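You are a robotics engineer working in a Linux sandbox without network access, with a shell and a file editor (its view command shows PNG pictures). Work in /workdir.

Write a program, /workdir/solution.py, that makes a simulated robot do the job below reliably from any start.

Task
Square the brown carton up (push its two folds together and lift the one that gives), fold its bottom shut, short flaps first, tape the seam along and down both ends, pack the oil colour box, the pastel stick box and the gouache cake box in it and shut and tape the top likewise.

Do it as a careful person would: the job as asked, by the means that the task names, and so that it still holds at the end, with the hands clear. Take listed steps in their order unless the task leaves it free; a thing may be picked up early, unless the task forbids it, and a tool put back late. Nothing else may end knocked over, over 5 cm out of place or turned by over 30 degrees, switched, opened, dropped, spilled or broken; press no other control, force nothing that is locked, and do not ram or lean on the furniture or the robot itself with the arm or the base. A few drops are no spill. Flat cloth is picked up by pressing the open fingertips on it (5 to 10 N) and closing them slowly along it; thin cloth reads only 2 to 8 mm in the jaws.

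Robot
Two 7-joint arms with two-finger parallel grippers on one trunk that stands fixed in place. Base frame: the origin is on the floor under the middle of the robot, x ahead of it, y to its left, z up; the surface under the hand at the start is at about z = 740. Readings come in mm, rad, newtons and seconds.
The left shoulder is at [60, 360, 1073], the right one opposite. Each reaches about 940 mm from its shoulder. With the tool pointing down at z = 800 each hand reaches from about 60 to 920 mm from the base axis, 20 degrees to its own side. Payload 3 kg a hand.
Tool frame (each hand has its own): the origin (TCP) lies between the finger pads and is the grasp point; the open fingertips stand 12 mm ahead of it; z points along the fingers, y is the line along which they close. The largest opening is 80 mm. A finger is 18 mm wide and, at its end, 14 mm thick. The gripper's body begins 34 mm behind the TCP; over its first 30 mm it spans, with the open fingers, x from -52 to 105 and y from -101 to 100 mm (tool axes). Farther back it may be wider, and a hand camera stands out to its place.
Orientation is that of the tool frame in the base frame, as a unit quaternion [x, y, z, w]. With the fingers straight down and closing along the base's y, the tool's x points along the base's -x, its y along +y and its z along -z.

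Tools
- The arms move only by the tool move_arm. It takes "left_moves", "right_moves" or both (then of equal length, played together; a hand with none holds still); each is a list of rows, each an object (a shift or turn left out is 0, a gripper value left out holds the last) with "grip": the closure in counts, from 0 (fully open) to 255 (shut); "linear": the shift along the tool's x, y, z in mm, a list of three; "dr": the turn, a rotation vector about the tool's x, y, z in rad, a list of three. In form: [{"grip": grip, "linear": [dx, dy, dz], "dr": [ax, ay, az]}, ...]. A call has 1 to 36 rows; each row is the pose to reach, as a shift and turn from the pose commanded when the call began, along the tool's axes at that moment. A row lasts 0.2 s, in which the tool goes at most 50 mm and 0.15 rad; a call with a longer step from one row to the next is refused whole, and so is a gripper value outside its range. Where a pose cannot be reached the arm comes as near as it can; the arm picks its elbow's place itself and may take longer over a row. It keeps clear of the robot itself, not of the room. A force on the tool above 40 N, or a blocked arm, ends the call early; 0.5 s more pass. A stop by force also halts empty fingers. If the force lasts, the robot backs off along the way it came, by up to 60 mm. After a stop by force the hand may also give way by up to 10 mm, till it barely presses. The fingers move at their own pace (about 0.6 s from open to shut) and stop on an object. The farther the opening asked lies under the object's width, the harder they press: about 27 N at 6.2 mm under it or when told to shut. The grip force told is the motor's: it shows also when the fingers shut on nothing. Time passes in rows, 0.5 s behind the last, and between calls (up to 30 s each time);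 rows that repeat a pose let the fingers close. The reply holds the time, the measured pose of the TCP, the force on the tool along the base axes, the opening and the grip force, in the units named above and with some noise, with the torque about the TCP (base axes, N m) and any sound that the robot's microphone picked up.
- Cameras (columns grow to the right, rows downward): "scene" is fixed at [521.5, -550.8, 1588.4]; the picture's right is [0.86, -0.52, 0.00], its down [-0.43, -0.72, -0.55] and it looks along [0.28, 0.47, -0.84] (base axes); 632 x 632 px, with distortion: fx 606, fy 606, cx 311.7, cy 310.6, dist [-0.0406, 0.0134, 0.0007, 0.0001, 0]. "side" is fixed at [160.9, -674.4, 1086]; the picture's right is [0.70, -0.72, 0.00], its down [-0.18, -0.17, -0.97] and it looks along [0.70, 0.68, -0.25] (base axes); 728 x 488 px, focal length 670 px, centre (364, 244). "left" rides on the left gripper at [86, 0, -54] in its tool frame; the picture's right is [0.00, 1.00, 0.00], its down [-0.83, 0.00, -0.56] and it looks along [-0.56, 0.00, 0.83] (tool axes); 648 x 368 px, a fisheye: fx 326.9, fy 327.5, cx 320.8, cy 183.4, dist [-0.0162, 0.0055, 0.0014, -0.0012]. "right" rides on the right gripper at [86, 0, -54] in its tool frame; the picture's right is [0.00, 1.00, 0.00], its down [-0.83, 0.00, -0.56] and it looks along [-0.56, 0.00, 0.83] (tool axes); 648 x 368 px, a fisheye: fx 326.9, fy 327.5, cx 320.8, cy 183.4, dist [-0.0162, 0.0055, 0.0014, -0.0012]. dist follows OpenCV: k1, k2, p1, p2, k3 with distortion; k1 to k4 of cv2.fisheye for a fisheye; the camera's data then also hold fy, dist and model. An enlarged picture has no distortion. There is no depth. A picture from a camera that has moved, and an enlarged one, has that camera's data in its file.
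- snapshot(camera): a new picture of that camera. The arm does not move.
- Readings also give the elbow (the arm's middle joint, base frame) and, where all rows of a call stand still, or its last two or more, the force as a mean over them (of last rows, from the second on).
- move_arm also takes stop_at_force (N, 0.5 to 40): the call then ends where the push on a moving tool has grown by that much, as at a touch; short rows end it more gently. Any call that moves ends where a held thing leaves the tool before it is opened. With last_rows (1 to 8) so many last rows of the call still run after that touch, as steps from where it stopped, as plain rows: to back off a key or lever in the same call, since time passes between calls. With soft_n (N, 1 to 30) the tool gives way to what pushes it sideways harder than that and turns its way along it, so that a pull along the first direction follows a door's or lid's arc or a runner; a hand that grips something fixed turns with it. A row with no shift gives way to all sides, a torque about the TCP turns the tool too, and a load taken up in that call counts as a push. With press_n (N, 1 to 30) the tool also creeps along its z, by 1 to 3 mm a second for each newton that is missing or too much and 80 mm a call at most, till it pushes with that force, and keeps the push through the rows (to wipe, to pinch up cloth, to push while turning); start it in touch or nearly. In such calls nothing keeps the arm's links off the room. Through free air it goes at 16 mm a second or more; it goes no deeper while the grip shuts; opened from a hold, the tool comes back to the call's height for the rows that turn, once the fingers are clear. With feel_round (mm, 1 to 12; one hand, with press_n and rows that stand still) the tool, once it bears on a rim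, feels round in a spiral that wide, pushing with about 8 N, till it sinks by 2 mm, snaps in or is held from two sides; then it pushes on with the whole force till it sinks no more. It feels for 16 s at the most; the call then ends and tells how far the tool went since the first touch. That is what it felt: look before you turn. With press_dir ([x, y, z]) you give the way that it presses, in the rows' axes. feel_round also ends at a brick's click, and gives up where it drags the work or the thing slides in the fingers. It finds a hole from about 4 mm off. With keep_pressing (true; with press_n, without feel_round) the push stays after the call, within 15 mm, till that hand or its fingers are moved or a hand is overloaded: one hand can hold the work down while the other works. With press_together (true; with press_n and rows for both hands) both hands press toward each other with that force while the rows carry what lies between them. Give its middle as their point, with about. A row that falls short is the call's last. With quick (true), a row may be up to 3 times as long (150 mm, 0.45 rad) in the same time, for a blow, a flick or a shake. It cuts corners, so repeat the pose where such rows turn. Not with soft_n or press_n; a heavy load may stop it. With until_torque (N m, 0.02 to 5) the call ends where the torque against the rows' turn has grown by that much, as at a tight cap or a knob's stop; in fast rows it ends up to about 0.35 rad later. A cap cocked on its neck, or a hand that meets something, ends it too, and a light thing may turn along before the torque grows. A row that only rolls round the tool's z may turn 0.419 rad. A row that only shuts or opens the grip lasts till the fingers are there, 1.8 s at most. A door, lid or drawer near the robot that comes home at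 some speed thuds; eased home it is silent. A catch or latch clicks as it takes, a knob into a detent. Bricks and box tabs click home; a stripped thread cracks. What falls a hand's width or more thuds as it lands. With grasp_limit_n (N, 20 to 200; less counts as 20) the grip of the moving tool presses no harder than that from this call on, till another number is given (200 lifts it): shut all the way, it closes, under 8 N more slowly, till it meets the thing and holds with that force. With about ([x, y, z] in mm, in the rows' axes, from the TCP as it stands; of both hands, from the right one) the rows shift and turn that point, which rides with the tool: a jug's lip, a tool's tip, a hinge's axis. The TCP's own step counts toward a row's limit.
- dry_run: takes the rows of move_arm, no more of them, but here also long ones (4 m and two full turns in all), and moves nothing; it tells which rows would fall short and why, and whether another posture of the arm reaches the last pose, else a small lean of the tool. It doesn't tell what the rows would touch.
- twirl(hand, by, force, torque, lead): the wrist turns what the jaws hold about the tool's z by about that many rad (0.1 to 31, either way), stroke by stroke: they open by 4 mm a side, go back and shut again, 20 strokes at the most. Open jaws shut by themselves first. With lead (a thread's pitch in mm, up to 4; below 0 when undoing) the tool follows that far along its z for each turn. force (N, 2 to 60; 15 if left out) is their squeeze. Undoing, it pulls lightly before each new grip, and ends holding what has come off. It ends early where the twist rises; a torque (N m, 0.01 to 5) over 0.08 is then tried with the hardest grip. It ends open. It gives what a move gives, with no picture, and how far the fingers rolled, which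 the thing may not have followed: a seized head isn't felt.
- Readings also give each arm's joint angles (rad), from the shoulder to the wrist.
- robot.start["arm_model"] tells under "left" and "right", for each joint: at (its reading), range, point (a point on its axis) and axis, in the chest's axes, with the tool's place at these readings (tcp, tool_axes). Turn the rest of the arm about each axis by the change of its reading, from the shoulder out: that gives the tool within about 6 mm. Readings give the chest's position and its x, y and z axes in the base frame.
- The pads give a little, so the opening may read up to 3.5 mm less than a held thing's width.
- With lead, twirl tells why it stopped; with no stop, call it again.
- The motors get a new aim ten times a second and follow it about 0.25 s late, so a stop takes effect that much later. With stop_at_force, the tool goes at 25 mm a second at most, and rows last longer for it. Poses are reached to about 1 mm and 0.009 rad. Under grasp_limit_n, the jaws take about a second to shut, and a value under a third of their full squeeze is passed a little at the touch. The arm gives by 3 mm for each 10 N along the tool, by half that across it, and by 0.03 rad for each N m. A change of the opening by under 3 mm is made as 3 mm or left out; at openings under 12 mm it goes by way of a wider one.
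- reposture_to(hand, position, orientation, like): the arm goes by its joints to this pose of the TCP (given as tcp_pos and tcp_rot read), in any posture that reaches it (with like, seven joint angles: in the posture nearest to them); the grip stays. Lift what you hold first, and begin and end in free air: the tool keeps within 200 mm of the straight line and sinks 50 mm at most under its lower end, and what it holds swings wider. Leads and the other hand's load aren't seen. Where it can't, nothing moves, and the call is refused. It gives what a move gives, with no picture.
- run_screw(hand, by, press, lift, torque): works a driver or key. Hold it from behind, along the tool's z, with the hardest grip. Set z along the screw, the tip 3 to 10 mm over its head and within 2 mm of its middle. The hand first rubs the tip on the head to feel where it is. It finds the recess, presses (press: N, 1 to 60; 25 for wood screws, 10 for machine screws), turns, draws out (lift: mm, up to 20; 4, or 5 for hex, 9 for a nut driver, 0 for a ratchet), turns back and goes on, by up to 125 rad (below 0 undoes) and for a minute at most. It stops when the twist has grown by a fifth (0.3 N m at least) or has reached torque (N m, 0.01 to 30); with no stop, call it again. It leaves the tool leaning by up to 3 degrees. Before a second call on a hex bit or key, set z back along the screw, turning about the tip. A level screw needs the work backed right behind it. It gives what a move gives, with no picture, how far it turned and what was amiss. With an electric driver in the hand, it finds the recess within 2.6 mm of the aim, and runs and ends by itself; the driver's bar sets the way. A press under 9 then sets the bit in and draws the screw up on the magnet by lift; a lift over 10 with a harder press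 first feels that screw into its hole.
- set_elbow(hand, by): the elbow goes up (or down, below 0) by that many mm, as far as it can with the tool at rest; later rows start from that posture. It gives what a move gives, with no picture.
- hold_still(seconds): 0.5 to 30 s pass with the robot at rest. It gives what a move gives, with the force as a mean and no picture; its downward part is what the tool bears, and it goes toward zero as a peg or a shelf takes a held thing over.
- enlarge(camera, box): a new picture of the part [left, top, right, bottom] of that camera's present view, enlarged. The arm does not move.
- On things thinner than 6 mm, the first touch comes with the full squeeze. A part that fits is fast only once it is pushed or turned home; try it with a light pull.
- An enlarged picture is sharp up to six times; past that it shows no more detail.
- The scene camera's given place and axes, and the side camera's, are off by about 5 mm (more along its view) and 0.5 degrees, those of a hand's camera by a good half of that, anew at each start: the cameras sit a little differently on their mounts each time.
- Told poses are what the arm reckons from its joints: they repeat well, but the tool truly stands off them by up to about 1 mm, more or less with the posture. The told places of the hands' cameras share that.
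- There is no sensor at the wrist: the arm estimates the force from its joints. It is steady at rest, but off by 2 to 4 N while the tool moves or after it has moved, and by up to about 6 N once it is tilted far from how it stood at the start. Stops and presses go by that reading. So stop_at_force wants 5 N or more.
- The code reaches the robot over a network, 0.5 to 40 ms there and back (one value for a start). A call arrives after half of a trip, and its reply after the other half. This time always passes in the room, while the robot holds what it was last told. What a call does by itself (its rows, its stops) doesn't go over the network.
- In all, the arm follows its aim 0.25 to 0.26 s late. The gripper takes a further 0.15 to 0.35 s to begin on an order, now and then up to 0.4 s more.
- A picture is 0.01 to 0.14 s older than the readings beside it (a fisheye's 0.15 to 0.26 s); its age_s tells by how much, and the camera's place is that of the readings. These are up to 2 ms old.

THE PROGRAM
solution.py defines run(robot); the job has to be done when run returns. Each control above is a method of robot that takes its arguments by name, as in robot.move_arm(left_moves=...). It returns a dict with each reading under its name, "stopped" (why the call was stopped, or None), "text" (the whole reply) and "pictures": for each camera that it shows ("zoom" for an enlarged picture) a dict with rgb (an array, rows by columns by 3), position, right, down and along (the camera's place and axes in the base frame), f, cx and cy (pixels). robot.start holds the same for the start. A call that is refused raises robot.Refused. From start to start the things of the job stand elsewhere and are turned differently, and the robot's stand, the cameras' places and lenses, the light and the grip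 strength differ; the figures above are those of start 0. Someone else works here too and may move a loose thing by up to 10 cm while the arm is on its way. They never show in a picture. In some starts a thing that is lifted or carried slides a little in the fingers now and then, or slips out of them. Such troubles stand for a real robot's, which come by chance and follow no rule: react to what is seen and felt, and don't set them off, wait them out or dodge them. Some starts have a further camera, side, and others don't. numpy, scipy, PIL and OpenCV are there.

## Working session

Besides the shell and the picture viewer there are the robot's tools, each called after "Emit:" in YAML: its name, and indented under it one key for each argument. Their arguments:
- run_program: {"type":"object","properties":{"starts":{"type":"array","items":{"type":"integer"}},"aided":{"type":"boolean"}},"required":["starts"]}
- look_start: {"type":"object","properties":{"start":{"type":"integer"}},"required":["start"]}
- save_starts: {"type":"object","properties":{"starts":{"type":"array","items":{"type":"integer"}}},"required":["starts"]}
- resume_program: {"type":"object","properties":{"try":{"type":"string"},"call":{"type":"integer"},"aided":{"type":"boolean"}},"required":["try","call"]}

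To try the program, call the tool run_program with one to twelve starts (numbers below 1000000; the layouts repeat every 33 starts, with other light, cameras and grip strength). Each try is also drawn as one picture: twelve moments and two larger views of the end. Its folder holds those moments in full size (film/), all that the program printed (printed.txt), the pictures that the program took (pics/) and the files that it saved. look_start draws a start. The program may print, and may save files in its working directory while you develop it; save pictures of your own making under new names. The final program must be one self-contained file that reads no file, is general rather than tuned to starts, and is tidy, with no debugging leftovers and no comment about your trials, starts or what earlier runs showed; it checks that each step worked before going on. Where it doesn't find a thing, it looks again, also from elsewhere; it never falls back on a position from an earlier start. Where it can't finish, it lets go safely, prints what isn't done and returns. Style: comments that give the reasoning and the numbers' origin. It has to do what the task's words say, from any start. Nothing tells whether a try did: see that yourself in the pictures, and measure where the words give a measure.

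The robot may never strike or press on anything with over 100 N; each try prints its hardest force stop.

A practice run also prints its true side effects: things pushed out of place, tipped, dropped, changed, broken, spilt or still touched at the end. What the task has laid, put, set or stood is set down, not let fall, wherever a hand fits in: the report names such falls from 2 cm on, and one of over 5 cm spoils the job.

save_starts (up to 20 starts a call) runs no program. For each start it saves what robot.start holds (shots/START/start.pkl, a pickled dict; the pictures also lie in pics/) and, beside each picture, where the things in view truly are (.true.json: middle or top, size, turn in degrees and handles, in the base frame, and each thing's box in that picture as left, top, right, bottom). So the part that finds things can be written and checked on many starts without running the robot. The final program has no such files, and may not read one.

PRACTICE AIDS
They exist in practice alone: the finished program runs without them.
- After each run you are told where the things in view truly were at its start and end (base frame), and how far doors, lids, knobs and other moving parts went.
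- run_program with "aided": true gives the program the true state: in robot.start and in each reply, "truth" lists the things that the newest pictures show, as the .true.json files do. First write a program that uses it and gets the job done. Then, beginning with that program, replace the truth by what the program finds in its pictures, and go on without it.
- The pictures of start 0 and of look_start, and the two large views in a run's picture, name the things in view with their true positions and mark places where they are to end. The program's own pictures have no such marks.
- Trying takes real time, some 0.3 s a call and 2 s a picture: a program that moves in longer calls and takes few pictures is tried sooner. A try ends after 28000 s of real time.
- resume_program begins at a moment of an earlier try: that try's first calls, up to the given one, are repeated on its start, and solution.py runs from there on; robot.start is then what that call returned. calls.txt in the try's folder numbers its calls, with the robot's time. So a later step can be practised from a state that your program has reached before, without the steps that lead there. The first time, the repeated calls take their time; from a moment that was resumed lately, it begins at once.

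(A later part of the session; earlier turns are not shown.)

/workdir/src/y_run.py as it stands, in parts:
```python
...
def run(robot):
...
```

```bash
cd /workdir && cat src/b_sight.py
```

```text
# ---------------------------------------------------------------- pictures

# Colours are (log R/G, log G/B), which light and shade leave as they are; the values are measured in white light.
BENCH_COLOUR = vec(0.13, 0.21)
HUES = {'blue': vec(-0.75, -0.6), 'red': vec(1.1, 0.22), 'green': vec(-0.7, 0.4), 'orange': vec(0.54, 1.27),
        'rim': vec(0.7, 0.65)}
BOX_HUES = dict(zip(BOXES, ('blue', 'red', 'green')))


@dataclass
class Camera:
    """What has been learnt about a hand's camera."""
    mount: np.ndarray = field(default_factory=lambda: np.zeros(6))    # its true shift and turn, in its own axes
    cast: np.ndarray = field(default_factory=lambda: np.zeros(2))     # its colour cast


class View:
    """One picture of a hand's camera."""

    def __init__(self, picture, opening, camera):
        self.picture, self.camera = picture, camera
        self.position = np.array(picture['position'], float)
        self.axes = np.column_stack([picture[axis] for axis in ('right', 'down', 'along')])
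        log = np.log(cv2.GaussianBlur(picture['rgb'].astype(np.float32), (0, 0), 0.8) + 4)
        self.light, self.colour = log.mean(axis=2), -np.diff(log, axis=2)
        layers = np.dstack([self.light, self.colour])
        self.slopes = [cv2.Sobel(layers, -1, dx, 1 - dx, scale=1 / 8) for dx in (1, 0)]
        # The fingers stand in the picture's lowest quarter, 1.4 pixels to either side for each mm of the opening.
        v, u = np.indices(self.light.shape)
        u, v = u - picture['cx'], v - picture['cy']
        self.clear = (((v < 78) | (np.abs(u) < 1.4 * opening - 8)) & (np.hypot(u, v) < 330)).astype(np.float32)
        self.clear[:2] = self.clear[-2:] = self.clear[:, :2] = self.clear[:, -2:] = 0

    def project(self, points, mount=None):
        mount, lens = self.camera.mount if mount is None else mount, self.picture
        p = ((points - self.position) @ self.axes - mount[:3]) @ Rotation.from_rotvec(np.radians(mount[3:])).as_matrix()
        radius = np.hypot(p[..., 0], p[..., 1]) + 1e-9
        angle = np.arctan2(radius, p[..., 2])
        scale = angle * np.polyval([*lens['dist'][3::-1], 1], angle ** 2) / radius
        return p[..., :2] * scale[..., None] * (lens['f'], lens['fy']) + (lens['cx'], lens['cy'])

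    @staticmethod
    def sample(image, pixels):
        return cv2.remap(image, pixels.astype(np.float32), None, cv2.INTER_LINEAR)

    def likeness(self, kind):
        """From 0 to 1, how much each pixel looks like card, like a white label, or like one of the hues."""
        colour = self.colour - self.camera.cast
        red, yellow = colour[..., 0], colour[..., 1]
        if kind == 'card':            # the two add up to 0.34 on the bench, to 0.67 on card and to more in its shade
            score = np.minimum((red + yellow - 0.42) / 0.14, np.minimum(red - 0.1, yellow - 0.6 * red) / 0.08)
        elif kind == 'white':
            score = np.minimum(0.26 - np.abs(red) - np.abs(yellow), self.light - np.median(self.light) - 0.1) / 0.1
        else:
            hue = unit(HUES[kind])
            least = max(BENCH_COLOUR @ hue, 0) * 1.5      # the bench and the card are warm themselves
            score = (colour @ hue - 1.5 * np.abs(colour @ (-hue[1], hue[0])) - least) / 0.25
        return np.clip(score, 0, 1).astype(np.float32)


class Plan:
    """A map of a level plane, to which all views add what they see of it."""
    CELL = 3.0

    def __init__(self, views, centre, reach):
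        x, y = np.meshgrid(*(c + np.arange(-r, r, self.CELL) for c, r in zip(centre, reach)), indexing='ij')
        self.points = np.dstack([x, y, np.full_like(x, centre[2])])
        self.views = [(view, view.project(self.points)) for view in views]

    def layer(self, kind):
        seen = sum(view.sample(view.clear, pixels) for view, pixels in self.views)
        return sum(view.sample(view.likeness(kind) * view.clear, pixels) for view, pixels in self.views) / np.maximum(seen, 1)

    def match(self, pattern, size, period):
        """Slides and turns a pattern over the map: its best Place and score.

        pattern(x, y) lists (kind, weight, region); the score adds up each kind's mean over its region by the weights.
        """
        cells = np.arange(-int(size / self.CELL), int(size / self.CELL) + 1) * self.CELL
        x, y = np.meshgrid(cells, cells, indexing='ij')
        layers = {kind: self.layer(kind) for kind, _, _ in pattern(x, y)}
        best = (None, -np.inf)
        for yaw in np.arange(-period / 2, period / 2, 5.0):
            cos, sin = cos_sin(yaw)
            kernels = dict.fromkeys(layers, 0)
            for kind, weight, region in pattern(cos * x + sin * y, cos * y - sin * x):
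                kernels[kind] += weight * region / region.sum()
            score = sum(cv2.filter2D(layers[kind], -1, kernels[kind], borderType=cv2.BORDER_CONSTANT) for kind in layers)
            cell = np.unravel_index(np.argmax(score), score.shape)
            if score[cell] > best[1]:
                best = (Place(self.points[cell], yaw), score[cell])
        return best


def within(x, y, length, width):
    return (np.abs(x) < length / 2) & (np.abs(y) < width / 2)


# ---------------------------------------------------------------- shapes, and fitting them to pictures

@dataclass
class Shape:
    edges: np.ndarray                                                       # pairs of points
    faces: np.ndarray = field(default_factory=lambda: np.zeros((0, 4, 3)))  # parallelograms that hide what is behind

    def __add__(self, other):
        return Shape(np.concatenate([self.edges, other.edges]), np.concatenate([self.faces, other.faces]))

    def moved(self, origin, rotation):
        return Shape(origin + self.edges @ rotation.T, origin + self.faces @ rotation.T)

    def points(self, count):
        """That many points along each edge."""
        k = (np.arange(count)[:, None] + 0.5) / count
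        return self.edges[:, None, 0] * (1 - k) + self.edges[:, None, 1] * k

    def hides(self, points, eye):
        corner, u, v = self.faces[:, 0], self.faces[:, 1] - self.faces[:, 0], self.faces[:, 3] - self.faces[:, 0]
        to_face = np.linalg.inv(np.stack([u, v, np.cross(u, v) / np.linalg.norm(np.cross(u, v), axis=1)[:, None]], 2))
        start = np.einsum('fij,fj->fi', to_face, eye - corner)
        rays = np.einsum('fij,...j->...fi', to_face, points - eye)
        crosses = start[:, 2] * (start + rays)[..., 2] < -0.5 * np.abs(start[:, 2])      # and ends 0.5 mm behind it
        hit = start[:, :2] - rays[..., :2] * (start[:, 2] / np.where(crosses, rays[..., 2], 1))[..., None]
        return (crosses & (np.abs(hit - 0.5) < 0.5).all(axis=-1)).any(axis=-1)


def sides(polygons):
    polygons = np.asarray(polygons, float)
    return np.stack([polygons, np.roll(polygons, -1, axis=-2)], axis=-2).reshape(-1, 2, 3)


def rectangle(length, width):
    return vec((1, 1, 0), (-1, 1, 0), (-1, -1, 0), (1, -1, 0)) * vec(length, width, 0) / 2


def carton_shape(skew, upper, lower):
    """Both faces of the walls and flaps, in the axes of Standing; the flaps' angles are in its order."""
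    along, across = vec(LENGTH / 2, 0, 0), rot('z', skew) @ vec(0, WIDTH / 2, 0)
    faces = []
    for middle, half, drop, top, bottom in zip((-along, along, -across, across), (across, across, along, along),
                                               (SHORT_DROP, SHORT_DROP, 0, 0), upper, lower):
        out = unit(vec(half[1], -half[0], 0))
        out *= np.sign(out @ middle)
        middle, slotted = middle + out * CARD / 2, half - 3 * unit(half)
        panels = [(middle - drop * UP, (2 * drop - WALL) * UP, half)]
        for hinge, way, (cos, sin) in ((-drop, UP, cos_sin(top)), (drop - WALL, -UP, cos_sin(bottom))):
            panels.append((middle + hinge * UP, FLAP * (cos * way - sin * out), slotted))
        for hinge, reach, side in panels:
            corners = vec(hinge - side, hinge + side, hinge + side + reach, hinge - side + reach)
            normal = unit(np.cross(side, reach)) * CARD / 2
            faces += [corners + normal, corners - normal]
    return Shape(sides(faces), np.array(faces))


def standing_shape(values, rim):
    """The carton on end, from x, y, yaw, skew and the four upper flaps' angles."""
    lower = np.full(4, 90 if rim == RIM_UPRIGHT else 0)
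    return carton_shape(values[3], values[4:8], lower).moved(vec(*values[:2], rim), rot('z', values[2]))


def sleeve_shape(values):
    """The carton on a long wall, from that wall's x, y and yaw and the angle to which it is open, 2 when flat."""
    cos, sin = cos_sin(values[3])
    shape = carton_shape(90 - values[3], np.zeros(4), np.zeros(4))
    shape = shape.moved(vec(WALL / 2, -WIDTH / 2 * cos, CARD + WIDTH / 2 * sin), np.roll(np.eye(3), 1, axis=0))
    return shape.moved(vec(*values[:2], TABLE), rot('z', values[2]))


def block(length, width, height):
    """A cuboid whose top lies about the origin."""
    top = rectangle(length, width)
    walls = np.concatenate([sides(top), sides(top)[:, ::-1] - height * UP], axis=1)
    return Shape(np.concatenate([walls[:, :2], walls[:, 1:3], walls[:, 2:]]), np.concatenate([[top], walls]))


def box_shape(values, name, floor=TABLE):
    """A box and the label on it, which leaves a border of about 7."""
    length, width, height = BOXES[name]
    shape = block(length, width, height) + Shape(sides(rectangle(0.89 * length, 0.78 * width)))
    return shape.moved(vec(*values[:2], floor + height), rot('z', values[2]))


def gun_shape(values):
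    """The outer and inner rim of the roll, and the handle."""
    circle = np.column_stack([*cos_sin(np.arange(0, 360, 30)), np.zeros(12)]) * 1.023      # its chords' mean radius is 1
    shape = Shape(sides([GUN_ROLL + 54 * circle, GUN_ROLL + 38.5 * circle]))
    shape += block(126, 21, 36).moved(vec(-90, GUN_GRIP[1], 18), np.eye(3))
    return shape.moved(vec(*values[:2], GUN_LEVEL), rot('z', values[2]))


PIECES = 5       # each edge is looked for in so many pieces


def edge_profiles(view, shape, reach):
    """For each piece of an edge that is in sight: which it is, its normal and its length in the picture, and how
    plain an edge (0 to 1) the picture has there at each whole offset along that normal, out to `reach` pixels."""
    pixels = view.project(shape.points(PIECES * 4)).reshape(-1, 4, 2)
    run = pixels[:, 3] - pixels[:, 0]
    length = np.linalg.norm(run, axis=1) + 1e-9
    seen = (view.sample(view.clear, pixels).min(axis=1) > 0.99) & (length > 1)
    seen[seen] = ~shape.hides(shape.points(PIECES).reshape(-1, 3)[seen], view.position)
    pieces = np.flatnonzero(seen)
    if not len(pieces):
        return pieces, np.zeros((0, 2)), np.zeros(0), np.zeros((0, 2 * reach + 1))
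    normals = run[seen, ::-1] * (-1, 1) / length[seen, None]
    probes = pixels[seen][:, None] + np.arange(-reach, reach + 1)[:, None, None] * normals[:, None, None]
    along_u, along_v = (view.sample(slope, probes.reshape(len(pieces), -1, 2)).reshape(len(pieces), -1, 4, 3).mean(axis=2)
                        for slope in view.slopes)
    slope = np.linalg.norm(along_u * normals[:, :1, None] + along_v * normals[:, 1:, None], axis=2)
    return pieces, normals, length[seen], slope ** 2 / (slope ** 2 + 0.04 ** 2)     # grain makes about 0.01 a pixel


def support(views, shape, reach=1):
    """How well, from 0 to 1, the pictures bear out the shape's edges."""
    profiles = [edge_profiles(view, shape, reach)[2:] for view in views]
    return sum(length @ plain.max(axis=1) for length, plain in profiles) / (sum(length.sum() for length, _ in profiles) + 50)


def fit(views, make_shape, start, slack, reaches=(10, 7, 5, 3, 3, 2), cameras=()):
    """Moves a shape's edges onto the pictures' (Gauss-Newton, with a narrowing search for each piece's edge).

    slack is how far each value may be off at the start. The mounts of the given cameras are fitted along with them.
    """
    count = len(start)
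    start = np.concatenate([start, *(camera.mount for camera in cameras)])
    slack = np.concatenate([slack, *([2.5, 2.5, 4, 0.3, 0.3, 0.3] for _ in cameras)])
    values, nudges = start.copy(), 0.05 * np.eye(len(start))
    mounts = {id(camera): slice(count + 6 * i, count + 6 * i + 6) for i, camera in enumerate(cameras)}
    for reach in reaches:
        shape = make_shape(values[:count])
        middles = [make_shape((values + nudge)[:count]).points(PIECES).reshape(-1, 3) if nudge[:count].any()
                   else shape.points(PIECES).reshape(-1, 3) for nudge in (0 * values, *nudges)]
        rows = []
        for view in views:
            pieces, normals, length, plain = edge_profiles(view, shape, reach + 1)
            before, middle, after = plain[:, :-2], plain[:, 1:-1], plain[:, 2:]
            offsets = np.arange(-reach, reach + 1)
            peaks = middle * (middle > before) * (middle >= after) * np.exp(-(offsets / reach) ** 2)
            best = np.arange(len(pieces)), peaks.argmax(axis=1)
            offset = offsets[best[1]] + (after - before)[best] / (2 * (2 * middle - before - after)[best].clip(1e-6))
            mount = mounts.get(id(view.camera))
            pixels = [view.project(points[pieces], None if mount is None else (values + nudge)[mount])
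                      for points, nudge in zip(middles, (0 * values, *nudges))]
            slopes = np.einsum('vpi,pi->pv', np.array(pixels[1:]) - pixels[0], normals) / 0.05
            rows.append((slopes, offset.clip(-reach, reach), peaks[best] * np.minimum(length / 20, 1)))
        slopes, offset, weight = (np.concatenate(part) for part in zip(*rows))
        step = 0 * values
        for width in (reach, reach / 2, reach / 3, reach / 3):
            weighted = slopes.T * weight / (1 + ((offset - slopes @ step) / width) ** 2) ** 2
            step = np.linalg.solve(weighted @ slopes + np.diag(slack ** -2.0),
                                   weighted @ offset + (start - values) / slack ** 2)
        values = values + step
        for camera in cameras:
            camera.mount = values[mounts[id(camera)]]
    return values[:count]


def match_outline(views, make_shape, start, steps):
    """Moves a shape until it covers most of what looks like card, and least else. It works from far off."""
    maps = [cv2.resize((view.likeness('card') - 0.5) * view.clear, None, fx=0.5, fy=0.5, interpolation=cv2.INTER_AREA)
            for view in views]

    def misfit(values):
        borders = Shape(sides(make_shape(values).faces[::2])).points(4).reshape(-1, 16, 3)
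        total = 0.0
        for view, card in zip(views, maps):
            covered = np.zeros(card.shape, np.uint8)
            for border in view.project(borders):
                cv2.fillPoly(covered, [np.int32(border * 8)], 1, shift=4)
            total -= card[covered > 0].sum()
        return total

    simplex = np.vstack([start, start + np.diag(steps)])
    return minimize(misfit, start, method='Nelder-Mead',
                    options={'initial_simplex': simplex, 'xatol': 1.0, 'fatol': 20.0, 'maxfev': 200}).x


def as_values(place):
    return vec(*place.origin[:2], place.yaw)


def as_place(values, height):
    return Place(vec(*values[:2], height), values[2])


# ---------------------------------------------------------------- finding the things

def learn_cast(views):
    """The commonest colour on the bench's plane is the bench's."""
    plan = Plan(views, vec(720, -50, TABLE), (170, 600))
    colours = np.concatenate([view.sample(view.colour, pixels)[view.sample(view.clear, pixels) > 0.99]
                              for view, pixels in plan.views])
    colour = np.percentile(colours, 30, axis=0)
    for _ in range(5):
        colour = np.median(colours[np.abs(colours - colour).max(axis=1) < 0.06], axis=0)
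    return colour - BENCH_COLOUR


def find_rims(views):
    """The x of the bench's front edge and the y of its left end, from its orange edge band."""
    plan = Plan(views, vec(650, 100, TABLE), (300, 600))
    rim, x, y = plan.layer('rim'), plan.points[:, 0, 0], plan.points[0, :, 1]
    front = x[np.argmax(rim[:, y < 200].mean(axis=1))]
    left = y[np.argmax(rim[x > front + 20].mean(axis=0) * (y > 150))]
    return front, left


def find_box(views, name, centre, reach, floor=TABLE):
    """A white label in a border of the box's colour."""
    (length, width, height), hue = BOXES[name], BOX_HUES[name]

    def pattern(x, y):
        label = within(x, y, length - 14, width - 14)
        return [(hue, 1, within(x, y, length, width) & ~label), (hue, -0.7, label), ('white', 0.5, label)]

    place, score = Plan(views, vec(*centre[:2], floor + height), reach).match(pattern, 70, 180)
    if score < 0.4:
        return None
    values = fit(views, lambda v: box_shape(v, name, floor), as_values(place), vec(4, 4, 4), (5, 4, 3, 2))
    return as_place(values, floor + height)


def find_gun(views, centre, reach):
    """An orange roll on a red hub, with a red handle beside it."""
    def pattern(x, y):
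        radius = np.hypot(x, y)
        return [('orange', 0.4, (radius > 40) & (radius < 54)), ('red', 0.3, radius < 37),
                ('red', 0.3, within(x + GUN_ROLL[0] + 90, y + GUN_ROLL[1] - GUN_GRIP[1], 120, 22))]

    roll, score = Plan(views, vec(*centre[:2], GUN_LEVEL + 20), reach).match(pattern, 190, 360)
    if score < 0.65:
        return None
    start = as_values(Place(roll.at(*-GUN_ROLL), roll.yaw))
    return as_place(fit(views, gun_shape, start, vec(6, 6, 5), (8, 6, 4, 3, 2)), GUN_LEVEL)


def find_flat(views):
    """The flat carton, as the values of sleeve_shape. The slots between its flaps tell which way round it lies."""
    def pattern(x, y):
        inside = within(x, y, *FLAT_SIZE)
        return [('card', 1, inside), ('card', -0.5, within(x, y, FLAT_SIZE[0] + 40, FLAT_SIZE[1] + 40) & ~inside)]

    place, score = Plan(views, vec(720, -120, TABLE + 9), (380, 540)).match(pattern, 250, 180)
    if score < 0.55:
        return None
    ways = [Place(place.origin, place.yaw + turn) for turn in (0, 180)]
    fits = [fit(views, sleeve_shape, vec(*way.at(0, WIDTH / 2)[:2], wrap(way.yaw), 2), vec(8, 8, 4, 0.05)) for way in ways]
    return min(fits, key=lambda values: slot_brightness(views, values))


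def slot_brightness(views, values):
    wall = as_place(values, TABLE + 11)
    slots = np.array([[wall.at(x, LENGTH / 2 - WIDTH + y) for y in np.arange(-6, 6.5)] for x in (-110, -90, -70, 70, 90, 110)])
    total = 0.0
    for view in views:
        pixels = view.project(slots)
        light = view.sample(view.light, pixels)[view.sample(view.clear, pixels).min(axis=1) > 0.99]
        total += (light.min(axis=1) - light.max(axis=1)).sum()
    return total


def find_sleeve(views, guess):
    """The opened carton on its long wall, as the values of sleeve_shape."""
    starts = [guess] + [match_outline(views, sleeve_shape, vec(*guess[:3], angle), vec(20, 20, 8, 10)) for angle in (25, 70)]
    fits = [fit(views, sleeve_shape, start, vec(10, 10, 5, 6)) for start in starts]
    return max(fits, key=lambda values: support(views, sleeve_shape(values)))


def find_shut(views, guess):
    """The carton on end with its upper flaps down, and its support; none if the dark inside shows between them."""
    def shape(values):
        return standing_shape(np.r_[values, 0, 90, 90, 90, 90], guess.origin[2])

    starts = as_values(guess), match_outline(views, shape, as_values(guess), vec(20, 20, 8))
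    values = max((fit(views, shape, start, vec(10, 10, 5)) for start in starts), key=lambda v: support(views, shape(v)))
    carton = Standing(vec(*values[:2], guess.origin[2]), values[2], 0.0, np.full(4, 90.0))
    spots = np.array([[carton.at(x, y, CARD / 2) for x in (0, 10, 20)] for y in (-55, -45, -35, 35, 45, 55)])
    even = all(np.ptp(np.median(view.sample(view.light, view.project(spots)), axis=1)) < 0.4 for view in views)
    return carton, even * support(views, shape(values))


def find_standing(views, guess):
    """The carton on end, and its support."""
    rim, flaps = guess.origin[2], np.array(guess.flaps, float)
    if flaps.min() == 90:
        carton, score = find_shut(views, guess)
        if score:
            return carton, score
        flaps = vec(60, 60, 45, 45)       # as they spring back

    def shape(values):
        return standing_shape(values, rim)

    def settle(start):
        values = fit(views, shape, np.r_[start, flaps], vec(10, 10, 5, 5, 2, 2, 2, 2), (10, 7, 5))
        for index in (6, 7, 4, 5):        # a flap may stand anywhere, so it is swung through its whole range
            tries = [np.where(np.arange(8) == index, angle, values) for angle in np.arange(-44, 90, 4.0)]
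            values = max(tries, key=lambda v: support(views, shape(v), 2) - 3e-4 * abs(v[index] - flaps[index - 4]))
        values = fit(views, shape, values, vec(5, 5, 3, 3, 4, 4, 4, 4), (6, 4, 3, 2))
        return values, support(views, shape(values))

    start = np.r_[as_values(guess), guess.skew]
    rough = match_outline(views, lambda v: shape(np.r_[v, flaps]), start, vec(20, 20, 8, 8))
    values, score = max(map(settle, (start, rough)), key=lambda result: result[1])
    return Standing(vec(*values[:2], rim), values[2], values[3], values[4:]), score


def shows_tape(view, carton, stations):
    """For each (x, z) on the shut carton's middle line, whether it is redder than the card beside it.

    Tape adds 0.07 to log R/G where it glares and 0.25 where it does not.
    """
    across = rot('z', carton.skew)[:, 1]
    points = np.array([[carton.at(*(vec(x, 0, z) + y * across)) for y in (-12, -7, 7, 12, -52, -42, 42, 52)]
                       for x, z in stations])
    pixels = view.project(points)
    red = view.sample(view.colour, pixels)[..., 0]
    return (red[:, :4].mean(axis=1) - np.median(red[:, 4:], axis=1) > 0.045) & (view.sample(view.clear, pixels).min(axis=1) > 0.99)


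def calibrate(views, flat, gun, boxes):
    """Fits the cameras' mounts so that all views agree on the things, whose sizes are known."""
    def scene(values):
        shape = sleeve_shape(np.r_[values[:3], 2]) + gun_shape(values[3:6])
        for name, box in zip(boxes, values[6:].reshape(-1, 3)):
            shape += box_shape(box, name)
        return shape

    start = np.concatenate([flat[:3], *map(as_values, (gun, *boxes.values()))])
    cameras = list({id(view.camera): view.camera for view in views}.values())
    fit(views, scene, start, np.full(len(start), 5.0), (6, 5, 4, 3, 3, 2, 2), cameras)
```

```bash
cd /workdir && dev/m && python3 dev/mock.py 063_start18 2>&1 | tail -5; cat dev/lg; cat dev/callat; cat dev/ob.py | head -30; cat dev/mont.py; cat dev/last.sh; ls runs | tail -8; nproc
```

```text
taped True
taped True
mock ended t 584 calls 322
#!/bin/bash
# lg run-number [grep pattern] [tail n]
cd /workdir; d=$(ls -d runs/${1}_* | tail -1); grep -E "${2:-.}" $d/log.txt | tail -${3:-30} | sed 's/  */ /g; s/\[ /[/g; s/ \]/]/g' | cut -c1-${4:-260}
#!/bin/bash
# callat run stage : last call of a stage
cd /workdir; d=$(ls -d runs/${1}_* | tail -1); t=$(grep "== $2 at" $d/log.txt | sed 's/.*t=//'); echo $d t=$t; grep -B1 -A1 -F " $t" $d/calls.txt | cut -c1-100
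import pickle,sys,glob,numpy as np
from PIL import Image, ImageDraw
# ob.py cols width run:idx[:hand] ...
cols,w=int(sys.argv[1]),int(sys.argv[2]); ims=[]
for a in sys.argv[3:]:
    p=a.split(':'); f=glob.glob(f'/workdir/runs/{p[0]}*/obs/{int(p[1]):03d}_*')[0]; o=pickle.load(open(f,'rb'))
    for q in o['pics']:
        if len(p)>2 and q['hand'][0]!=p[2]: continue
        i=Image.fromarray(q['rgb']); i=i.resize((w,i.height*w//i.width),Image.LANCZOS); ImageDraw.Draw(i).text((3,3),a+' '+q['hand'],fill=(255,255,0)); ims.append(i)
h=ims[0].height; W=Image.new('RGB',(cols*w,h*((len(ims)+cols-1)//cols)))
for k,i in enumerate(ims): W.paste(i,(k%cols*w,k//cols*h))
W.save('/workdir/tmp/a.png')
import sys
from PIL import Image, ImageDraw
# usage: mont.py out cols width files...
out,cols,w=sys.argv[1],int(sys.argv[2]),int(sys.argv[3]); fs=sys.argv[4:]
ims=[Image.open(f).convert('RGB') for f in fs]
ims=[i.resize((w,int(i.height*w/i.width)),Image.LANCZOS) for i in ims]
rows=[ims[i:i+cols] for i in range(0,len(ims),cols)]
H=sum(max(i.height for i in r) for r in rows)
W=Image.new('RGB',(cols*w,H)); y=0; k=0
for r in rows:
    for j,i in enumerate(r):
        W.paste(i,(j*w,y)); ImageDraw.Draw(W).text((j*w+3,y+3),fs[k].split('/')[-1][:-4],fill=(255,255,0)); k+=1
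    y+=max(i.height for i in r)
W.save(out); print(W.size)
#!/bin/bash
# montage of the newest run's own pictures: last.sh cols width [grep pattern]
cd /workdir; d=$(ls -d runs/* | sort -V | tail -1); cd $d/pics; python3 /workdir/dev/mont.py /workdir/tmp/a.png $1 $2 $(ls *.png | grep -v ^000 | grep -E "${3:-.}"); date
064_start113
064_start119
065_start100
065_start104
065_start107
065_start110
065_start113
065_start119
2
```

Emit:
run_program:
  starts: [100,104,113,119]
  aided: true

```text
start 100: the program ran to its end; ended at 411 s after 243 calls; force stops 0; side effects: none; picture: runs/066_start100/film.png
truly, at the start (base frame, mm): brown carton middle [646.0, -214.0, 742.0], turned -109.0 degrees; oil colour box middle [681.0, 11.0, 755.0], turned 5.0 degrees; brown carton inside top [606.0, -200.0, 818.0], turned -109.0 degrees; pastel stick box middle [616.0, 128.0, 753.0], turned 62.0 degrees; gouache cake box middle [829.0, 65.0, 751.0], turned -12.0 degrees; brown carton back bottom flap middle [515.0, -327.0, 751.0], turned to 0.0 degrees (shut 90.0, open 0.0); brown carton right bottom flap middle [507.0, -362.0, 744.0], turned to -0.0 degrees (shut 90.0, open 0.0); brown carton back wall middle [596.0, -356.0, 751.0], turned to 178.0 degrees (shut 90.0, open 0.0); brown carton right wall middle [585.0, -389.0, 744.0], turned to 2.0 degrees (shut 90.0, open 0.0); brown carton front bottom flap middle [564.0, -186.0, 742.0], turned to 0.0 degrees (shut 90.0, open 0.0); brown carton left bottom flap middle [579.0, -154.0, 748.0], turned to 0.0 degrees (shut 90.0, open 0.0); brown carton back top flap middle [678.0, -384.0, 751.0], turned to 0.0 degrees (shut 90.0, open 0.0); brown carton left wall middle [657.0, -181.0, 748.0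], turned to 2.0 degrees (shut 90.0, open 0.0); brown carton right top flap middle [663.0, -416.0, 744.0], turned to -0.0 degrees (shut 90.0, open 0.0); brown carton front top flap middle [727.0, -242.0, 742.0], turned to 0.0 degrees (shut 90.0, open 0.0); brown carton left top flap middle [735.0, -208.0, 748.0], turned to 0.0 degrees (shut 90.0, open 0.0)
truly, at the end (base frame, mm): brown carton middle [633.0, -219.0, 864.0], turned -170.0 degrees; oil colour box middle [676.0, 254.0, 755.0], turned 0.0 degrees; brown carton inside top [646.0, -294.0, 906.0], turned -170.0 degrees; pastel stick box middle [536.0, 255.0, 753.0], turned 0.0 degrees; gouache cake box middle [537.0, 405.0, 751.0], turned 0.0 degrees; brown carton back bottom flap middle [647.0, -341.0, 935.0], turned to 52.9 degrees (shut 90.0, open 0.0); brown carton front bottom flap middle [638.0, -249.0, 935.0], turned to 52.9 degrees (shut 90.0, open 0.0); brown carton right bottom flap middle [570.0, -309.0, 909.0], turned to 88.8 degrees (shut 90.0, open 0.0); brown carton back wall middle [652.0, -371.0, 864.0], turned to 92.6 degrees (shut 90.0, open 0.0); brown carton left bottom flap middle [715.0, -281.0, 909.0], turned to 88.8 degrees (shut 90.0, open 0.0); brown carton right wall middle [532.0, -314.0, 864.0], turned to 87.4 degrees (shut 90.0, open 0.0); brown carton left wall middle [753.0, -276.0, 864.0], turned to 87.4 degrees (shut 90.0, open 0.0)
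truly, parts that move: brown carton back bottom flap turns from 90 (shut) to 0 (open) degrees: 0 at the start, -1.9 to 90.3 on the way, 52.9 at the end; brown carton right bottom flap turns from 90 (shut) to 0 (open) degrees: -0 at the start, -0 to 119.6 on the way, 88.8 at the end; brown carton back wall turns from 90 (shut) to 0 (open) degrees: 178 at the start, 47 to 178 on the way, 92.6 at the end; brown carton right wall turns from 90 (shut) to 0 (open) degrees: 2 at the start, 2 to 133 on the way, 87.4 at the end; brown carton front bottom flap turns from 90 (shut) to 0 (open) degrees: 0 at the start, -6.4 to 90.3 on the way, 52.9 at the end; brown carton left bottom flap turns from 90 (shut) to 0 (open) degrees: 0 at the start, 0 to 120.4 on the way, 88.8 at the end; brown carton back top flap turns from 90 (shut) to 0 (open) degrees: 0 at the start, -0.1 to 5.5 on the way, 0.5 at the end; brown carton left wall turns from 90 (shut) to 0 (open) degrees: 2 at the start, 2 to 133 on the way, 87.4 at the end
back OutOfReach('a pose was out of reach')

start 104: the program ran to its end; ended at 684 s after 400 calls; force stops 1, the hardest at 40 N; side effects: cp carton back top is still touched; cp carton front top is still touched; picture: runs/066_start104/film.png
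truly, at the start (base frame, mm): brown carton middle [650.0, -128.0, 742.0], turned -78.0 degrees; oil colour box middle [539.0, 123.0, 755.0], turned 127.0 degrees; brown carton inside top [608.0, -136.0, 818.0], turned -78.0 degrees; pastel stick box middle [676.0, 222.0, 753.0], turned -74.0 degrees; gouache cake box middle [747.0, 88.0, 751.0], turned -171.0 degrees; brown carton front bottom flap middle [565.0, -145.0, 742.0], turned to 0.0 degrees (shut 90.0, open 0.0); brown carton back bottom flap middle [595.0, -292.0, 751.0], turned to 0.0 degrees (shut 90.0, open 0.0); brown carton left bottom flap middle [562.0, -110.0, 748.0], turned to 0.0 degrees (shut 90.0, open 0.0); brown carton right bottom flap middle [606.0, -326.0, 744.0], turned to -0.0 degrees (shut 90.0, open 0.0); brown carton back wall middle [680.0, -275.0, 751.0], turned to 178.0 degrees (shut 90.0, open 0.0); brown carton left wall middle [643.0, -93.0, 748.0], turned to 2.0 degrees (shut 90.0, open 0.0); brown carton right wall middle [687.0, -309.0, 744.0], turned to 2.0 degrees (shut 90.0, open 0.0); brown carton left top flap middle [723.0, -77.0, 748.0], turned to 0.0 degrees (shut 90.0, open 0.0); brown carton front top flap middle [734.0, -111.0, 742.0], turned to 0.0 degrees (shut 90.0, open 0.0); brown carton back top flap middle [764.0, -257.0, 751.0], turned to 0.0 degrees (shut 90.0, open 0.0); red tape gun middle [654.0, -466.0, 769.0], turned 10.0 degrees
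truly, at the end (base frame, mm): brown carton middle [631.0, 3.0, 790.0], turned -6.0 degrees; oil colour box middle [621.0, -75.0, 759.0], turned -96.0 degrees; brown carton inside top [623.0, -73.0, 748.0], turned -6.0 degrees; pastel stick box middle [621.0, -75.0, 786.0], turned 84.0 degrees; gouache cake box middle [620.0, -76.0, 810.0], turned -96.0 degrees; brown carton left top flap middle [550.0, -65.0, 834.0], turned to 89.6 degrees (shut 90.0, open 0.0); brown carton left wall middle [512.0, -61.0, 790.0], turned to 89.4 degrees (shut 90.0, open 0.0); brown carton back top flap middle [620.0, -112.0, 839.0], turned to 88.3 degrees (shut 90.0, open 0.0); brown carton front top flap middle [627.0, -35.0, 839.0], turned to 88.0 degrees (shut 90.0, open 0.0); brown carton left bottom flap middle [550.0, -65.0, 745.0], turned to 89.7 degrees (shut 90.0, open 0.0); brown carton back wall middle [616.0, -150.0, 790.0], turned to 90.6 degrees (shut 90.0, open 0.0); brown carton back bottom flap middle [620.0, -112.0, 742.0], turned to 90.0 degrees (shut 90.0, open 0.0); brown carton front bottom flap middle [627.0, -35.0, 742.0], turned to 90.0 degrees (shut 90.0, open 0.0); brown carton right top flap middle [697.0, -82.0, 834.0], turned to 89.6 degrees (shut 90.0, open 0.0); brown carton right bottom flap middle [697.0, -82.0, 745.0], turned to 89.7 degrees (shut 90.0, open 0.0); brown carton right wall middle [735.0, -86.0, 790.0], turned to 89.4 degrees (shut 90.0, open 0.0)
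truly, parts that move: brown carton front bottom flap turns from 90 (shut) to 0 (open) degrees: 0 at the start, -8.5 to 90.3 on the way, 90 at the end; brown carton back bottom flap turns from 90 (shut) to 0 (open) degrees: 0 at the start, -1.9 to 90.3 on the way, 90 at the end; brown carton left bottom flap turns from 90 (shut) to 0 (open) degrees: 0 at the start, 0 to 116.2 on the way, 89.7 at the end; brown carton right bottom flap turns from 90 (shut) to 0 (open) degrees: -0 at the start, -0 to 117.4 on the way, 89.7 at the end; brown carton back wall turns from 90 (shut) to 0 (open) degrees: 178 at the start, 46.7 to 178 on the way, 90.6 at the end; brown carton left wall turns from 90 (shut) to 0 (open) degrees: 2 at the start, 2 to 133.3 on the way, 89.4 at the end; brown carton right wall turns from 90 (shut) to 0 (open) degrees: 2 at the start, 2 to 133.3 on the way, 89.4 at the end; brown carton left top flap turns from 90 (shut) to 0 (open) degrees: 0 at the start, 0 to 117.7 on the way, 89.6 at the end
taped True
longs2 Trouble('stopped in row 1 (left hand): the force on the tool passed its limit at 40 N (the readings are from after the stop); the commanded pose is no

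start 113: the program ran to its end; ended at 459 s after 283 calls; force stops 0; side effects: none; picture: runs/066_start113/film.png
truly, at the start (base frame, mm): brown carton middle [712.0, -216.0, 742.0], turned -86.0 degrees; oil colour box middle [726.0, 108.0, 755.0], turned -153.0 degrees; brown carton inside top [670.0, -219.0, 818.0], turned -86.0 degrees; pastel stick box middle [736.0, -27.0, 753.0], turned -96.0 degrees; gouache cake box middle [878.0, -162.0, 751.0], turned 97.0 degrees; brown carton back bottom flap middle [637.0, -372.0, 751.0], turned to 0.0 degrees (shut 90.0, open 0.0); brown carton right bottom flap middle [644.0, -407.0, 744.0], turned to -0.0 degrees (shut 90.0, open 0.0); brown carton back wall middle [723.0, -366.0, 751.0], turned to 178.0 degrees (shut 90.0, open 0.0); brown carton front bottom flap middle [626.0, -222.0, 742.0], turned to 0.0 degrees (shut 90.0, open 0.0); brown carton left bottom flap middle [628.0, -187.0, 748.0], turned to 0.0 degrees (shut 90.0, open 0.0); brown carton right wall middle [726.0, -401.0, 744.0], turned to 2.0 degrees (shut 90.0, open 0.0); brown carton left wall middle [710.0, -181.0, 748.0], turned to 2.0 degrees (shut 90.0, open 0.0); brown carton back top flap middle [809.0, -359.0, 751.0], turned to 0.0 degrees (shut 90.0, open 0.0); brown carton right top flap middle [808.0, -395.0, 744.0], turned to -0.0 degrees (shut 90.0, open 0.0); brown carton front top flap middle [799.0, -210.0, 742.0], turned to 0.0 degrees (shut 90.0, open 0.0); brown carton left top flap middle [792.0, -175.0, 748.0], turned to 0.0 degrees (shut 90.0, open 0.0)
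truly, at the end (base frame, mm): brown carton middle [739.0, -139.0, 864.0], turned -154.0 degrees; oil colour box middle [634.0, 255.0, 755.0], turned -180.0 degrees; brown carton inside top [773.0, -208.0, 906.0], turned -154.0 degrees; pastel stick box middle [755.0, 255.0, 753.0], turned 180.0 degrees; gouache cake box middle [636.0, 355.0, 751.0], turned 180.0 degrees; brown carton back bottom flap middle [795.0, -252.0, 938.0], turned to 47.8 degrees (shut 90.0, open 0.0); brown carton front bottom flap middle [752.0, -165.0, 937.0], turned to 48.4 degrees (shut 90.0, open 0.0); brown carton right bottom flap middle [707.0, -241.0, 910.0], turned to 86.8 degrees (shut 90.0, open 0.0); brown carton left bottom flap middle [839.0, -176.0, 910.0], turned to 86.8 degrees (shut 90.0, open 0.0); brown carton back wall middle [807.0, -277.0, 864.0], turned to 90.1 degrees (shut 90.0, open 0.0); brown carton right wall middle [673.0, -258.0, 864.0], turned to 89.9 degrees (shut 90.0, open 0.0); brown carton left wall middle [874.0, -159.0, 864.0], turned to 89.9 degrees (shut 90.0, open 0.0); brown carton back top flap middle [807.0, -277.0, 778.0], turned to 1.4 degrees (shut 90.0, open 0.0); brown carton front top flap middle [740.0, -140.0, 778.0], turned to 1.0 degrees (shut 90.0, open 0.0); brown carton right top flap middle [673.0, -257.0, 782.0], turned to 0.0 degrees (shut 90.0, open 0.0)
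truly, parts that move: brown carton back bottom flap turns from 90 (shut) to 0 (open) degrees: 0 at the start, -1.9 to 90.3 on the way, 47.8 at the end; brown carton right bottom flap turns from 90 (shut) to 0 (open) degrees: -0 at the start, -0 to 121.3 on the way, 86.8 at the end; brown carton back wall turns from 90 (shut) to 0 (open) degrees: 178 at the start, 47.3 to 178 on the way, 90.1 at the end; brown carton front bottom flap turns from 90 (shut) to 0 (open) degrees: 0 at the start, -5.1 to 90.3 on the way, 48.4 at the end; brown carton left bottom flap turns from 90 (shut) to 0 (open) degrees: 0 at the start, 0 to 117.1 on the way, 86.8 at the end; brown carton right wall turns from 90 (shut) to 0 (open) degrees: 2 at the start, 2 to 132.7 on the way, 89.9 at the end; brown carton left wall turns from 90 (shut) to 0 (open) degrees: 2 at the start, 2 to 132.7 on the way, 89.9 at the end; brown carton back top flap turns from 90 (shut) to 0 (open) degrees: 0 at the start, -0.3 to 2.5 on the way, 1.4 at the end
back OutOfReach('a pose was out of reach')

start 119: the program ran to its end; ended at 357 s after 220 calls; force stops 0; side effects: cp carton back bottom is still touched; cp carton front bottom is still touched; picture: runs/066_start119/film.png
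truly, at the start (base frame, mm): brown carton middle [673.0, -258.0, 742.0], turned -106.0 degrees; oil colour box middle [519.0, -57.0, 755.0], turned -106.0 degrees; brown carton inside top [632.0, -246.0, 818.0], turned -106.0 degrees; pastel stick box middle [618.0, -47.0, 753.0], turned -79.0 degrees; gouache cake box middle [748.0, -6.0, 751.0], turned 128.0 degrees; brown carton back bottom flap middle [549.0, -379.0, 751.0], turned to 0.0 degrees (shut 90.0, open 0.0); brown carton right bottom flap middle [543.0, -414.0, 744.0], turned to -0.0 degrees (shut 90.0, open 0.0); brown carton front bottom flap middle [590.0, -234.0, 742.0], turned to 0.0 degrees (shut 90.0, open 0.0); brown carton left bottom flap middle [603.0, -202.0, 748.0], turned to 0.0 degrees (shut 90.0, open 0.0); brown carton back wall middle [632.0, -402.0, 751.0], turned to 178.0 degrees (shut 90.0, open 0.0); brown carton right wall middle [623.0, -436.0, 744.0], turned to 2.0 degrees (shut 90.0, open 0.0); brown carton left wall middle [682.0, -224.0, 748.0], turned to 2.0 degrees (shut 90.0, open 0.0); brown carton back top flap middle [715.0, -425.0, 751.0], turned to 0.0 degrees (shut 90.0, open 0.0); brown carton right top flap middle [702.0, -458.0, 744.0], turned to -0.0 degrees (shut 90.0, open 0.0)
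truly, at the end (base frame, mm): brown carton middle [633.0, -5.0, 864.0], turned 174.0 degrees; oil colour box middle [540.0, 255.0, 755.0], turned 180.0 degrees; brown carton inside top [625.0, -81.0, 906.0], turned 174.0 degrees; pastel stick box middle [681.0, 255.0, 753.0], turned 0.0 degrees; gouache cake box middle [540.0, 355.0, 751.0], turned 180.0 degrees; brown carton right bottom flap middle [548.0, -74.0, 908.0], turned to 89.7 degrees (shut 90.0, open 0.0); brown carton right wall middle [511.0, -69.0, 864.0], turned to 87.4 degrees (shut 90.0, open 0.0); brown carton back bottom flap middle [614.0, -119.0, 913.0], turned to 88.3 degrees (shut 90.0, open 0.0); brown carton front bottom flap middle [629.0, -43.0, 913.0], turned to 88.6 degrees (shut 90.0, open 0.0); brown carton back wall middle [610.0, -156.0, 864.0], turned to 92.6 degrees (shut 90.0, open 0.0); brown carton right top flap middle [511.0, -68.0, 781.0], turned to 0.1 degrees (shut 90.0, open 0.0); brown carton left bottom flap middle [695.0, -87.0, 908.0], turned to 89.7 degrees (shut 90.0, open 0.0); brown carton back top flap middle [611.0, -154.0, 778.0], turned to 4.3 degrees (shut 90.0, open 0.0); brown carton front top flap middle [633.0, -5.0, 778.0], turned to 0.3 degrees (shut 90.0, open 0.0); brown carton left wall middle [733.0, -93.0, 864.0], turned to 87.4 degrees (shut 90.0, open 0.0); brown carton left top flap middle [733.0, -93.0, 781.0], turned to 0.0 degrees (shut 90.0, open 0.0)
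truly, parts that move: brown carton back bottom flap turns from 90 (shut) to 0 (open) degrees: 0 at the start, -1.9 to 90.3 on the way, 88.3 at the end; brown carton right bottom flap turns from 90 (shut) to 0 (open) degrees: -0 at the start, -0 to 119.4 on the way, 89.7 at the end; brown carton front bottom flap turns from 90 (shut) to 0 (open) degrees: 0 at the start, -6.5 to 90.3 on the way, 88.6 at the end; brown carton left bottom flap turns from 90 (shut) to 0 (open) degrees: 0 at the start, 0 to 116.5 on the way, 89.7 at the end; brown carton back wall turns from 90 (shut) to 0 (open) degrees: 178 at the start, 47.2 to 178 on the way, 92.6 at the end; brown carton right wall turns from 90 (shut) to 0 (open) degrees: 2 at the start, 2 to 132.8 on the way, 87.4 at the end; brown carton left wall turns from 90 (shut) to 0 (open) degrees: 2 at the start, 2 to 132.8 on the way, 87.4 at the end; brown carton back top flap turns from 90 (shut) to 0 (open) degrees: 0 at the start, 0 to 5 on the way, 4.3 at the end
tape Trouble('the tape gun is not to be seen')
```

```bash
cd /workdir; cat > dev/lg <<'EOF'
#!/bin/bash
# lg run[:start] [grep pattern] [tail n] [width]
cd /workdir; r=${1%%:*}; s=; [[ $1 == *:* ]] && s=start${1##*:}; d=$(ls -d runs/${r}_${s}* | tail -1); grep -E "${2:-.}" $d/log.txt | tail -${3:-30} | sed 's/  */ /g; s/\[ /[/g; s/ \]/]/g' | cut -c1-${4:-260}
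EOF
for s in 100 113; do echo == $s; dev/lg 066:$s '  #' 60 170; done
```

```text
== 100
 # 1 survey[6] ((np.float64(452.0), np.float64(361.0)), [array([0.3, -1.1, 2.6, 0.1, 0.1, -0.]), array([1.5, 0.2, 0.1, -0.4, 0.1, 0.4])]) ERR [array([-6.8, -3. , -0.2]), 
 # == survey at t=19.6
 # 2 box[1] ('pas', array([616.1, 128.4, 61.3])) ERR [0.1 0.4 -0.7]
 # 3 box[1] ('pas', array([537.3, 255.7, 0.1])) ERR [1.3 0.7 0.1]
 # 4 box[1] ('oil', array([681.8, 10.8, 5.3])) ERR [0.8 -0.2 0.3]
 # 5 box[1] ('oil', array([677. , 254.5, 0.2])) ERR [1. 0.5 0.2]
 # 6 box[1] ('gou', array([830.1, 64.9, -12.8])) ERR [1.1 -0.1 -0.8]
 # 7 box[1] ('gou', array([538.6, 405.4, -0.3])) ERR [1.6 0.4 -0.3]
 # == clear at t=90.3
 # 8 flat[1] [619.7 -284.8 -19.2] ERR [-1.8 0.1 -0.2]
 # 9 flat[1] [663.9 -20.5 -9.7] ERR [-1.1 0.3 0.3]
 # 10 flat[1] [659. -12.1 -3.6] ERR [-0.8 -0.2 0.4]
 # == lay at t=119.1
 # == square at t=149.8
 # 11 lying[2] [656.6 63.5 -3.2 69.8] ERR [-1.4 0.5 -0.2]
 # 12 standing[2] [616.9 -94.6 9. -17.3 0.2 -1. 0.2 0.9] ERR [-1.6 -0.6 -0. 0.3 0.2 -1. 0. 0.8]
 # == stand at t=185.3
 # 13 standing[2] [615.7 -64.1 -7.6 -3.3 -0.6 43.3 -0.5 -5.4] ERR [-1.8 0.4 0.4 -0.4 -0.6 -0.4 -0.7 1.]
 # 14 standing[2] [616.2 -65.2 -7.6 -3. -0.8 60.3 -0.4 -5.5] ERR [-1.3 0.3 0.4 -0.8 -0.8 -0.1 -0.6 0.8]
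 # 15 standing[2] [618.3 -66.6 -8.3 -3. 45.3 62.9 -2.8 -4.5] ERR [-0.2 0.9 -0.3 -0.2 1.6 2.6 -1.3 1.8]
 # 16 standing[2] [616.5 -65.8 -8.2 -3. 61.1 60.4 -2.2 -5.] ERR [-0.5 0.7 -0.2 -0.5 1.6 0.2 -0.7 1.3]
 # == shorts at t=253.1
 # 17 standing[2] [623.3 -73.6 -6.5 -2.7 61.3 59.8 0.1 0.3] ERR [-0.7 0.4 -0.5 0.3 1.8 -0.3 -0.6 0.2]
 # == centre at t=266.8
 # 18 standing[1] [624.4 -80.5 -7.2 0. 90. 90. 90. 90.] ERR [-0.6 -0.5 -0.2 2. 0. 0. -0.2 -0.3]
 # == longs at t=302.7
 # 19 gun[1] [655.3 -565. 9.5] ERR [1.3 1. -0.5]
 # == tape at t=369.6
 # 20 standing[4] failed ERR 
 # Traceback (most recent call last):
== 113
 # 1 survey[6] ((np.float64(551.0), np.float64(310.0)), [array([0.1, 1.8, 2.6, 0.1, -0.1, -0.2]), array([3.2, -1.6, 0.8, 0.2, -0.2, 0.1])]) ERR [array([0.8, -0.2, 0.2]), 
 # == survey at t=17.7
 # 2 box[1] ('oil', array([729.2, 109.4, 26.4])) ERR [3.2 1.4 -0.6]
 # 3 box[1] ('oil', array([717.2, 125.3, 23.4])) ERR [1.2 1.3 -0.6]
 # 4 box[1] ('oil', array([719. , 124.8, 23.4])) ERR [3. 0.8 -0.6]
 # 5 box[1] ('oil', array([633.4, 254.3, 0.2])) ERR [-0.6 -0.7 0.2]
 # 6 box[1] ('pas', array([735.6, -27.1, 83.8])) ERR [-0.4 -0.1 -0.2]
 # 7 box[1] ('pas', array([736.8, -24.1, 84.])) ERR [0.8 2.9 0.]
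 # 8 box[1] ('pas', array([736.7, -25.3, 83.9])) ERR [0.7 1.7 -0.1]
 # 9 box[1] ('pas', array([754.7, 254.8, 0.1])) ERR [-0.3 -0.2 0.1]
 # 10 box[1] ('gou', array([877. , -163.2, -82.4])) ERR [-1. -1.2 0.6]
 # 11 box[1] ('gou', array([877.3, -42.5, -82.2])) ERR [-0.7 -1.5 0.8]
 # 12 box[1] ('gou', array([877.4, -42.7, -82.2])) ERR [-0.6 -1.7 0.8]
 # 13 box[1] ('gou', array([749.9, 83.5, -81.8])) ERR [-0.1 -2.5 0.2]
 # 14 box[1] ('gou', array([750.2, 85.1, -83.3])) ERR [0.2 -0.9 -1.3]
 # 15 box[1] ('gou', array([634.5, 356.1, -0.1])) ERR [-1.5 1.1 -0.1]
 # == clear at t=156.3
 # 16 flat[1] [718.2 -290.3 4.4] ERR [1. 0.5 0.4]
 # 17 flat[1] [667.3 -13.1 2.3] ERR [-0.3 0.8 0.3]
 # == lay at t=173.2
 # == square at t=204.3
 # 18 lying[2] [664.4 59.2 2.5 69.2] ERR 
 # 19 standing[2] [669.1 -94.6 9.2 -17.7 -0.3 -0.4 -0.3 0.8] ERR [-1.9 -0.1 0.2 0.3 -0.3 -0.4 -0.3 0.6]
 # == stand at t=240.8
 # 20 standing[2] [666.8 -68.1 -4.5 -3.4 1.1 44.1 0.1 -4.9] ERR [-1.2 -0.1 0.5 -0.1 1.1 0.1 0.1 0.2]
 # 21 standing[2] [666.4 -67.8 -4.8 -2.5 1.1 59.4 0.2 -5.2] ERR [-1.6 0.2 1.2 -0.3 1.1 1. 0.2 -0.1]
 # 22 standing[2] [667.7 -68.5 -6.4 -3.8 45.4 59.8 -2.4 -3.3] ERR [-0.8 1. 0.6 -0.6 1.7 1.6 -0.9 1.7]
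 # 23 standing[2] [666. -66.5 -6.2 -2.4 64.2 59.1 -2.6 -3.7] ERR [-1.5 1.5 -0.2 0.2 3.2 0.9 -1.1 1.3]
 # == shorts at t=304.1
 # 24 standing[2] [674.3 -70.2 -5.9 -2.2 64.5 59.3 -0.7 1.9] ERR [-1.2 1.8 0.1 0.4 3.6 1.1 -1.4 1.8]
 # == centre at t=317.7
 # 25 standing[1] [680.5 -72.6 -7.3 0. 90. 90. 90. 90.] ERR [-1. 0.4 -0.3 2.3 0. 0. -0.3 -0.1]
 # == longs at t=354.4
 # 26 gun[1] [756.2 -615. 9.8] ERR [2.2 1. -0.2]
 # == tape at t=423.2
 # 27 standing[2] failed ERR 
 # Traceback (most recent call last):
```

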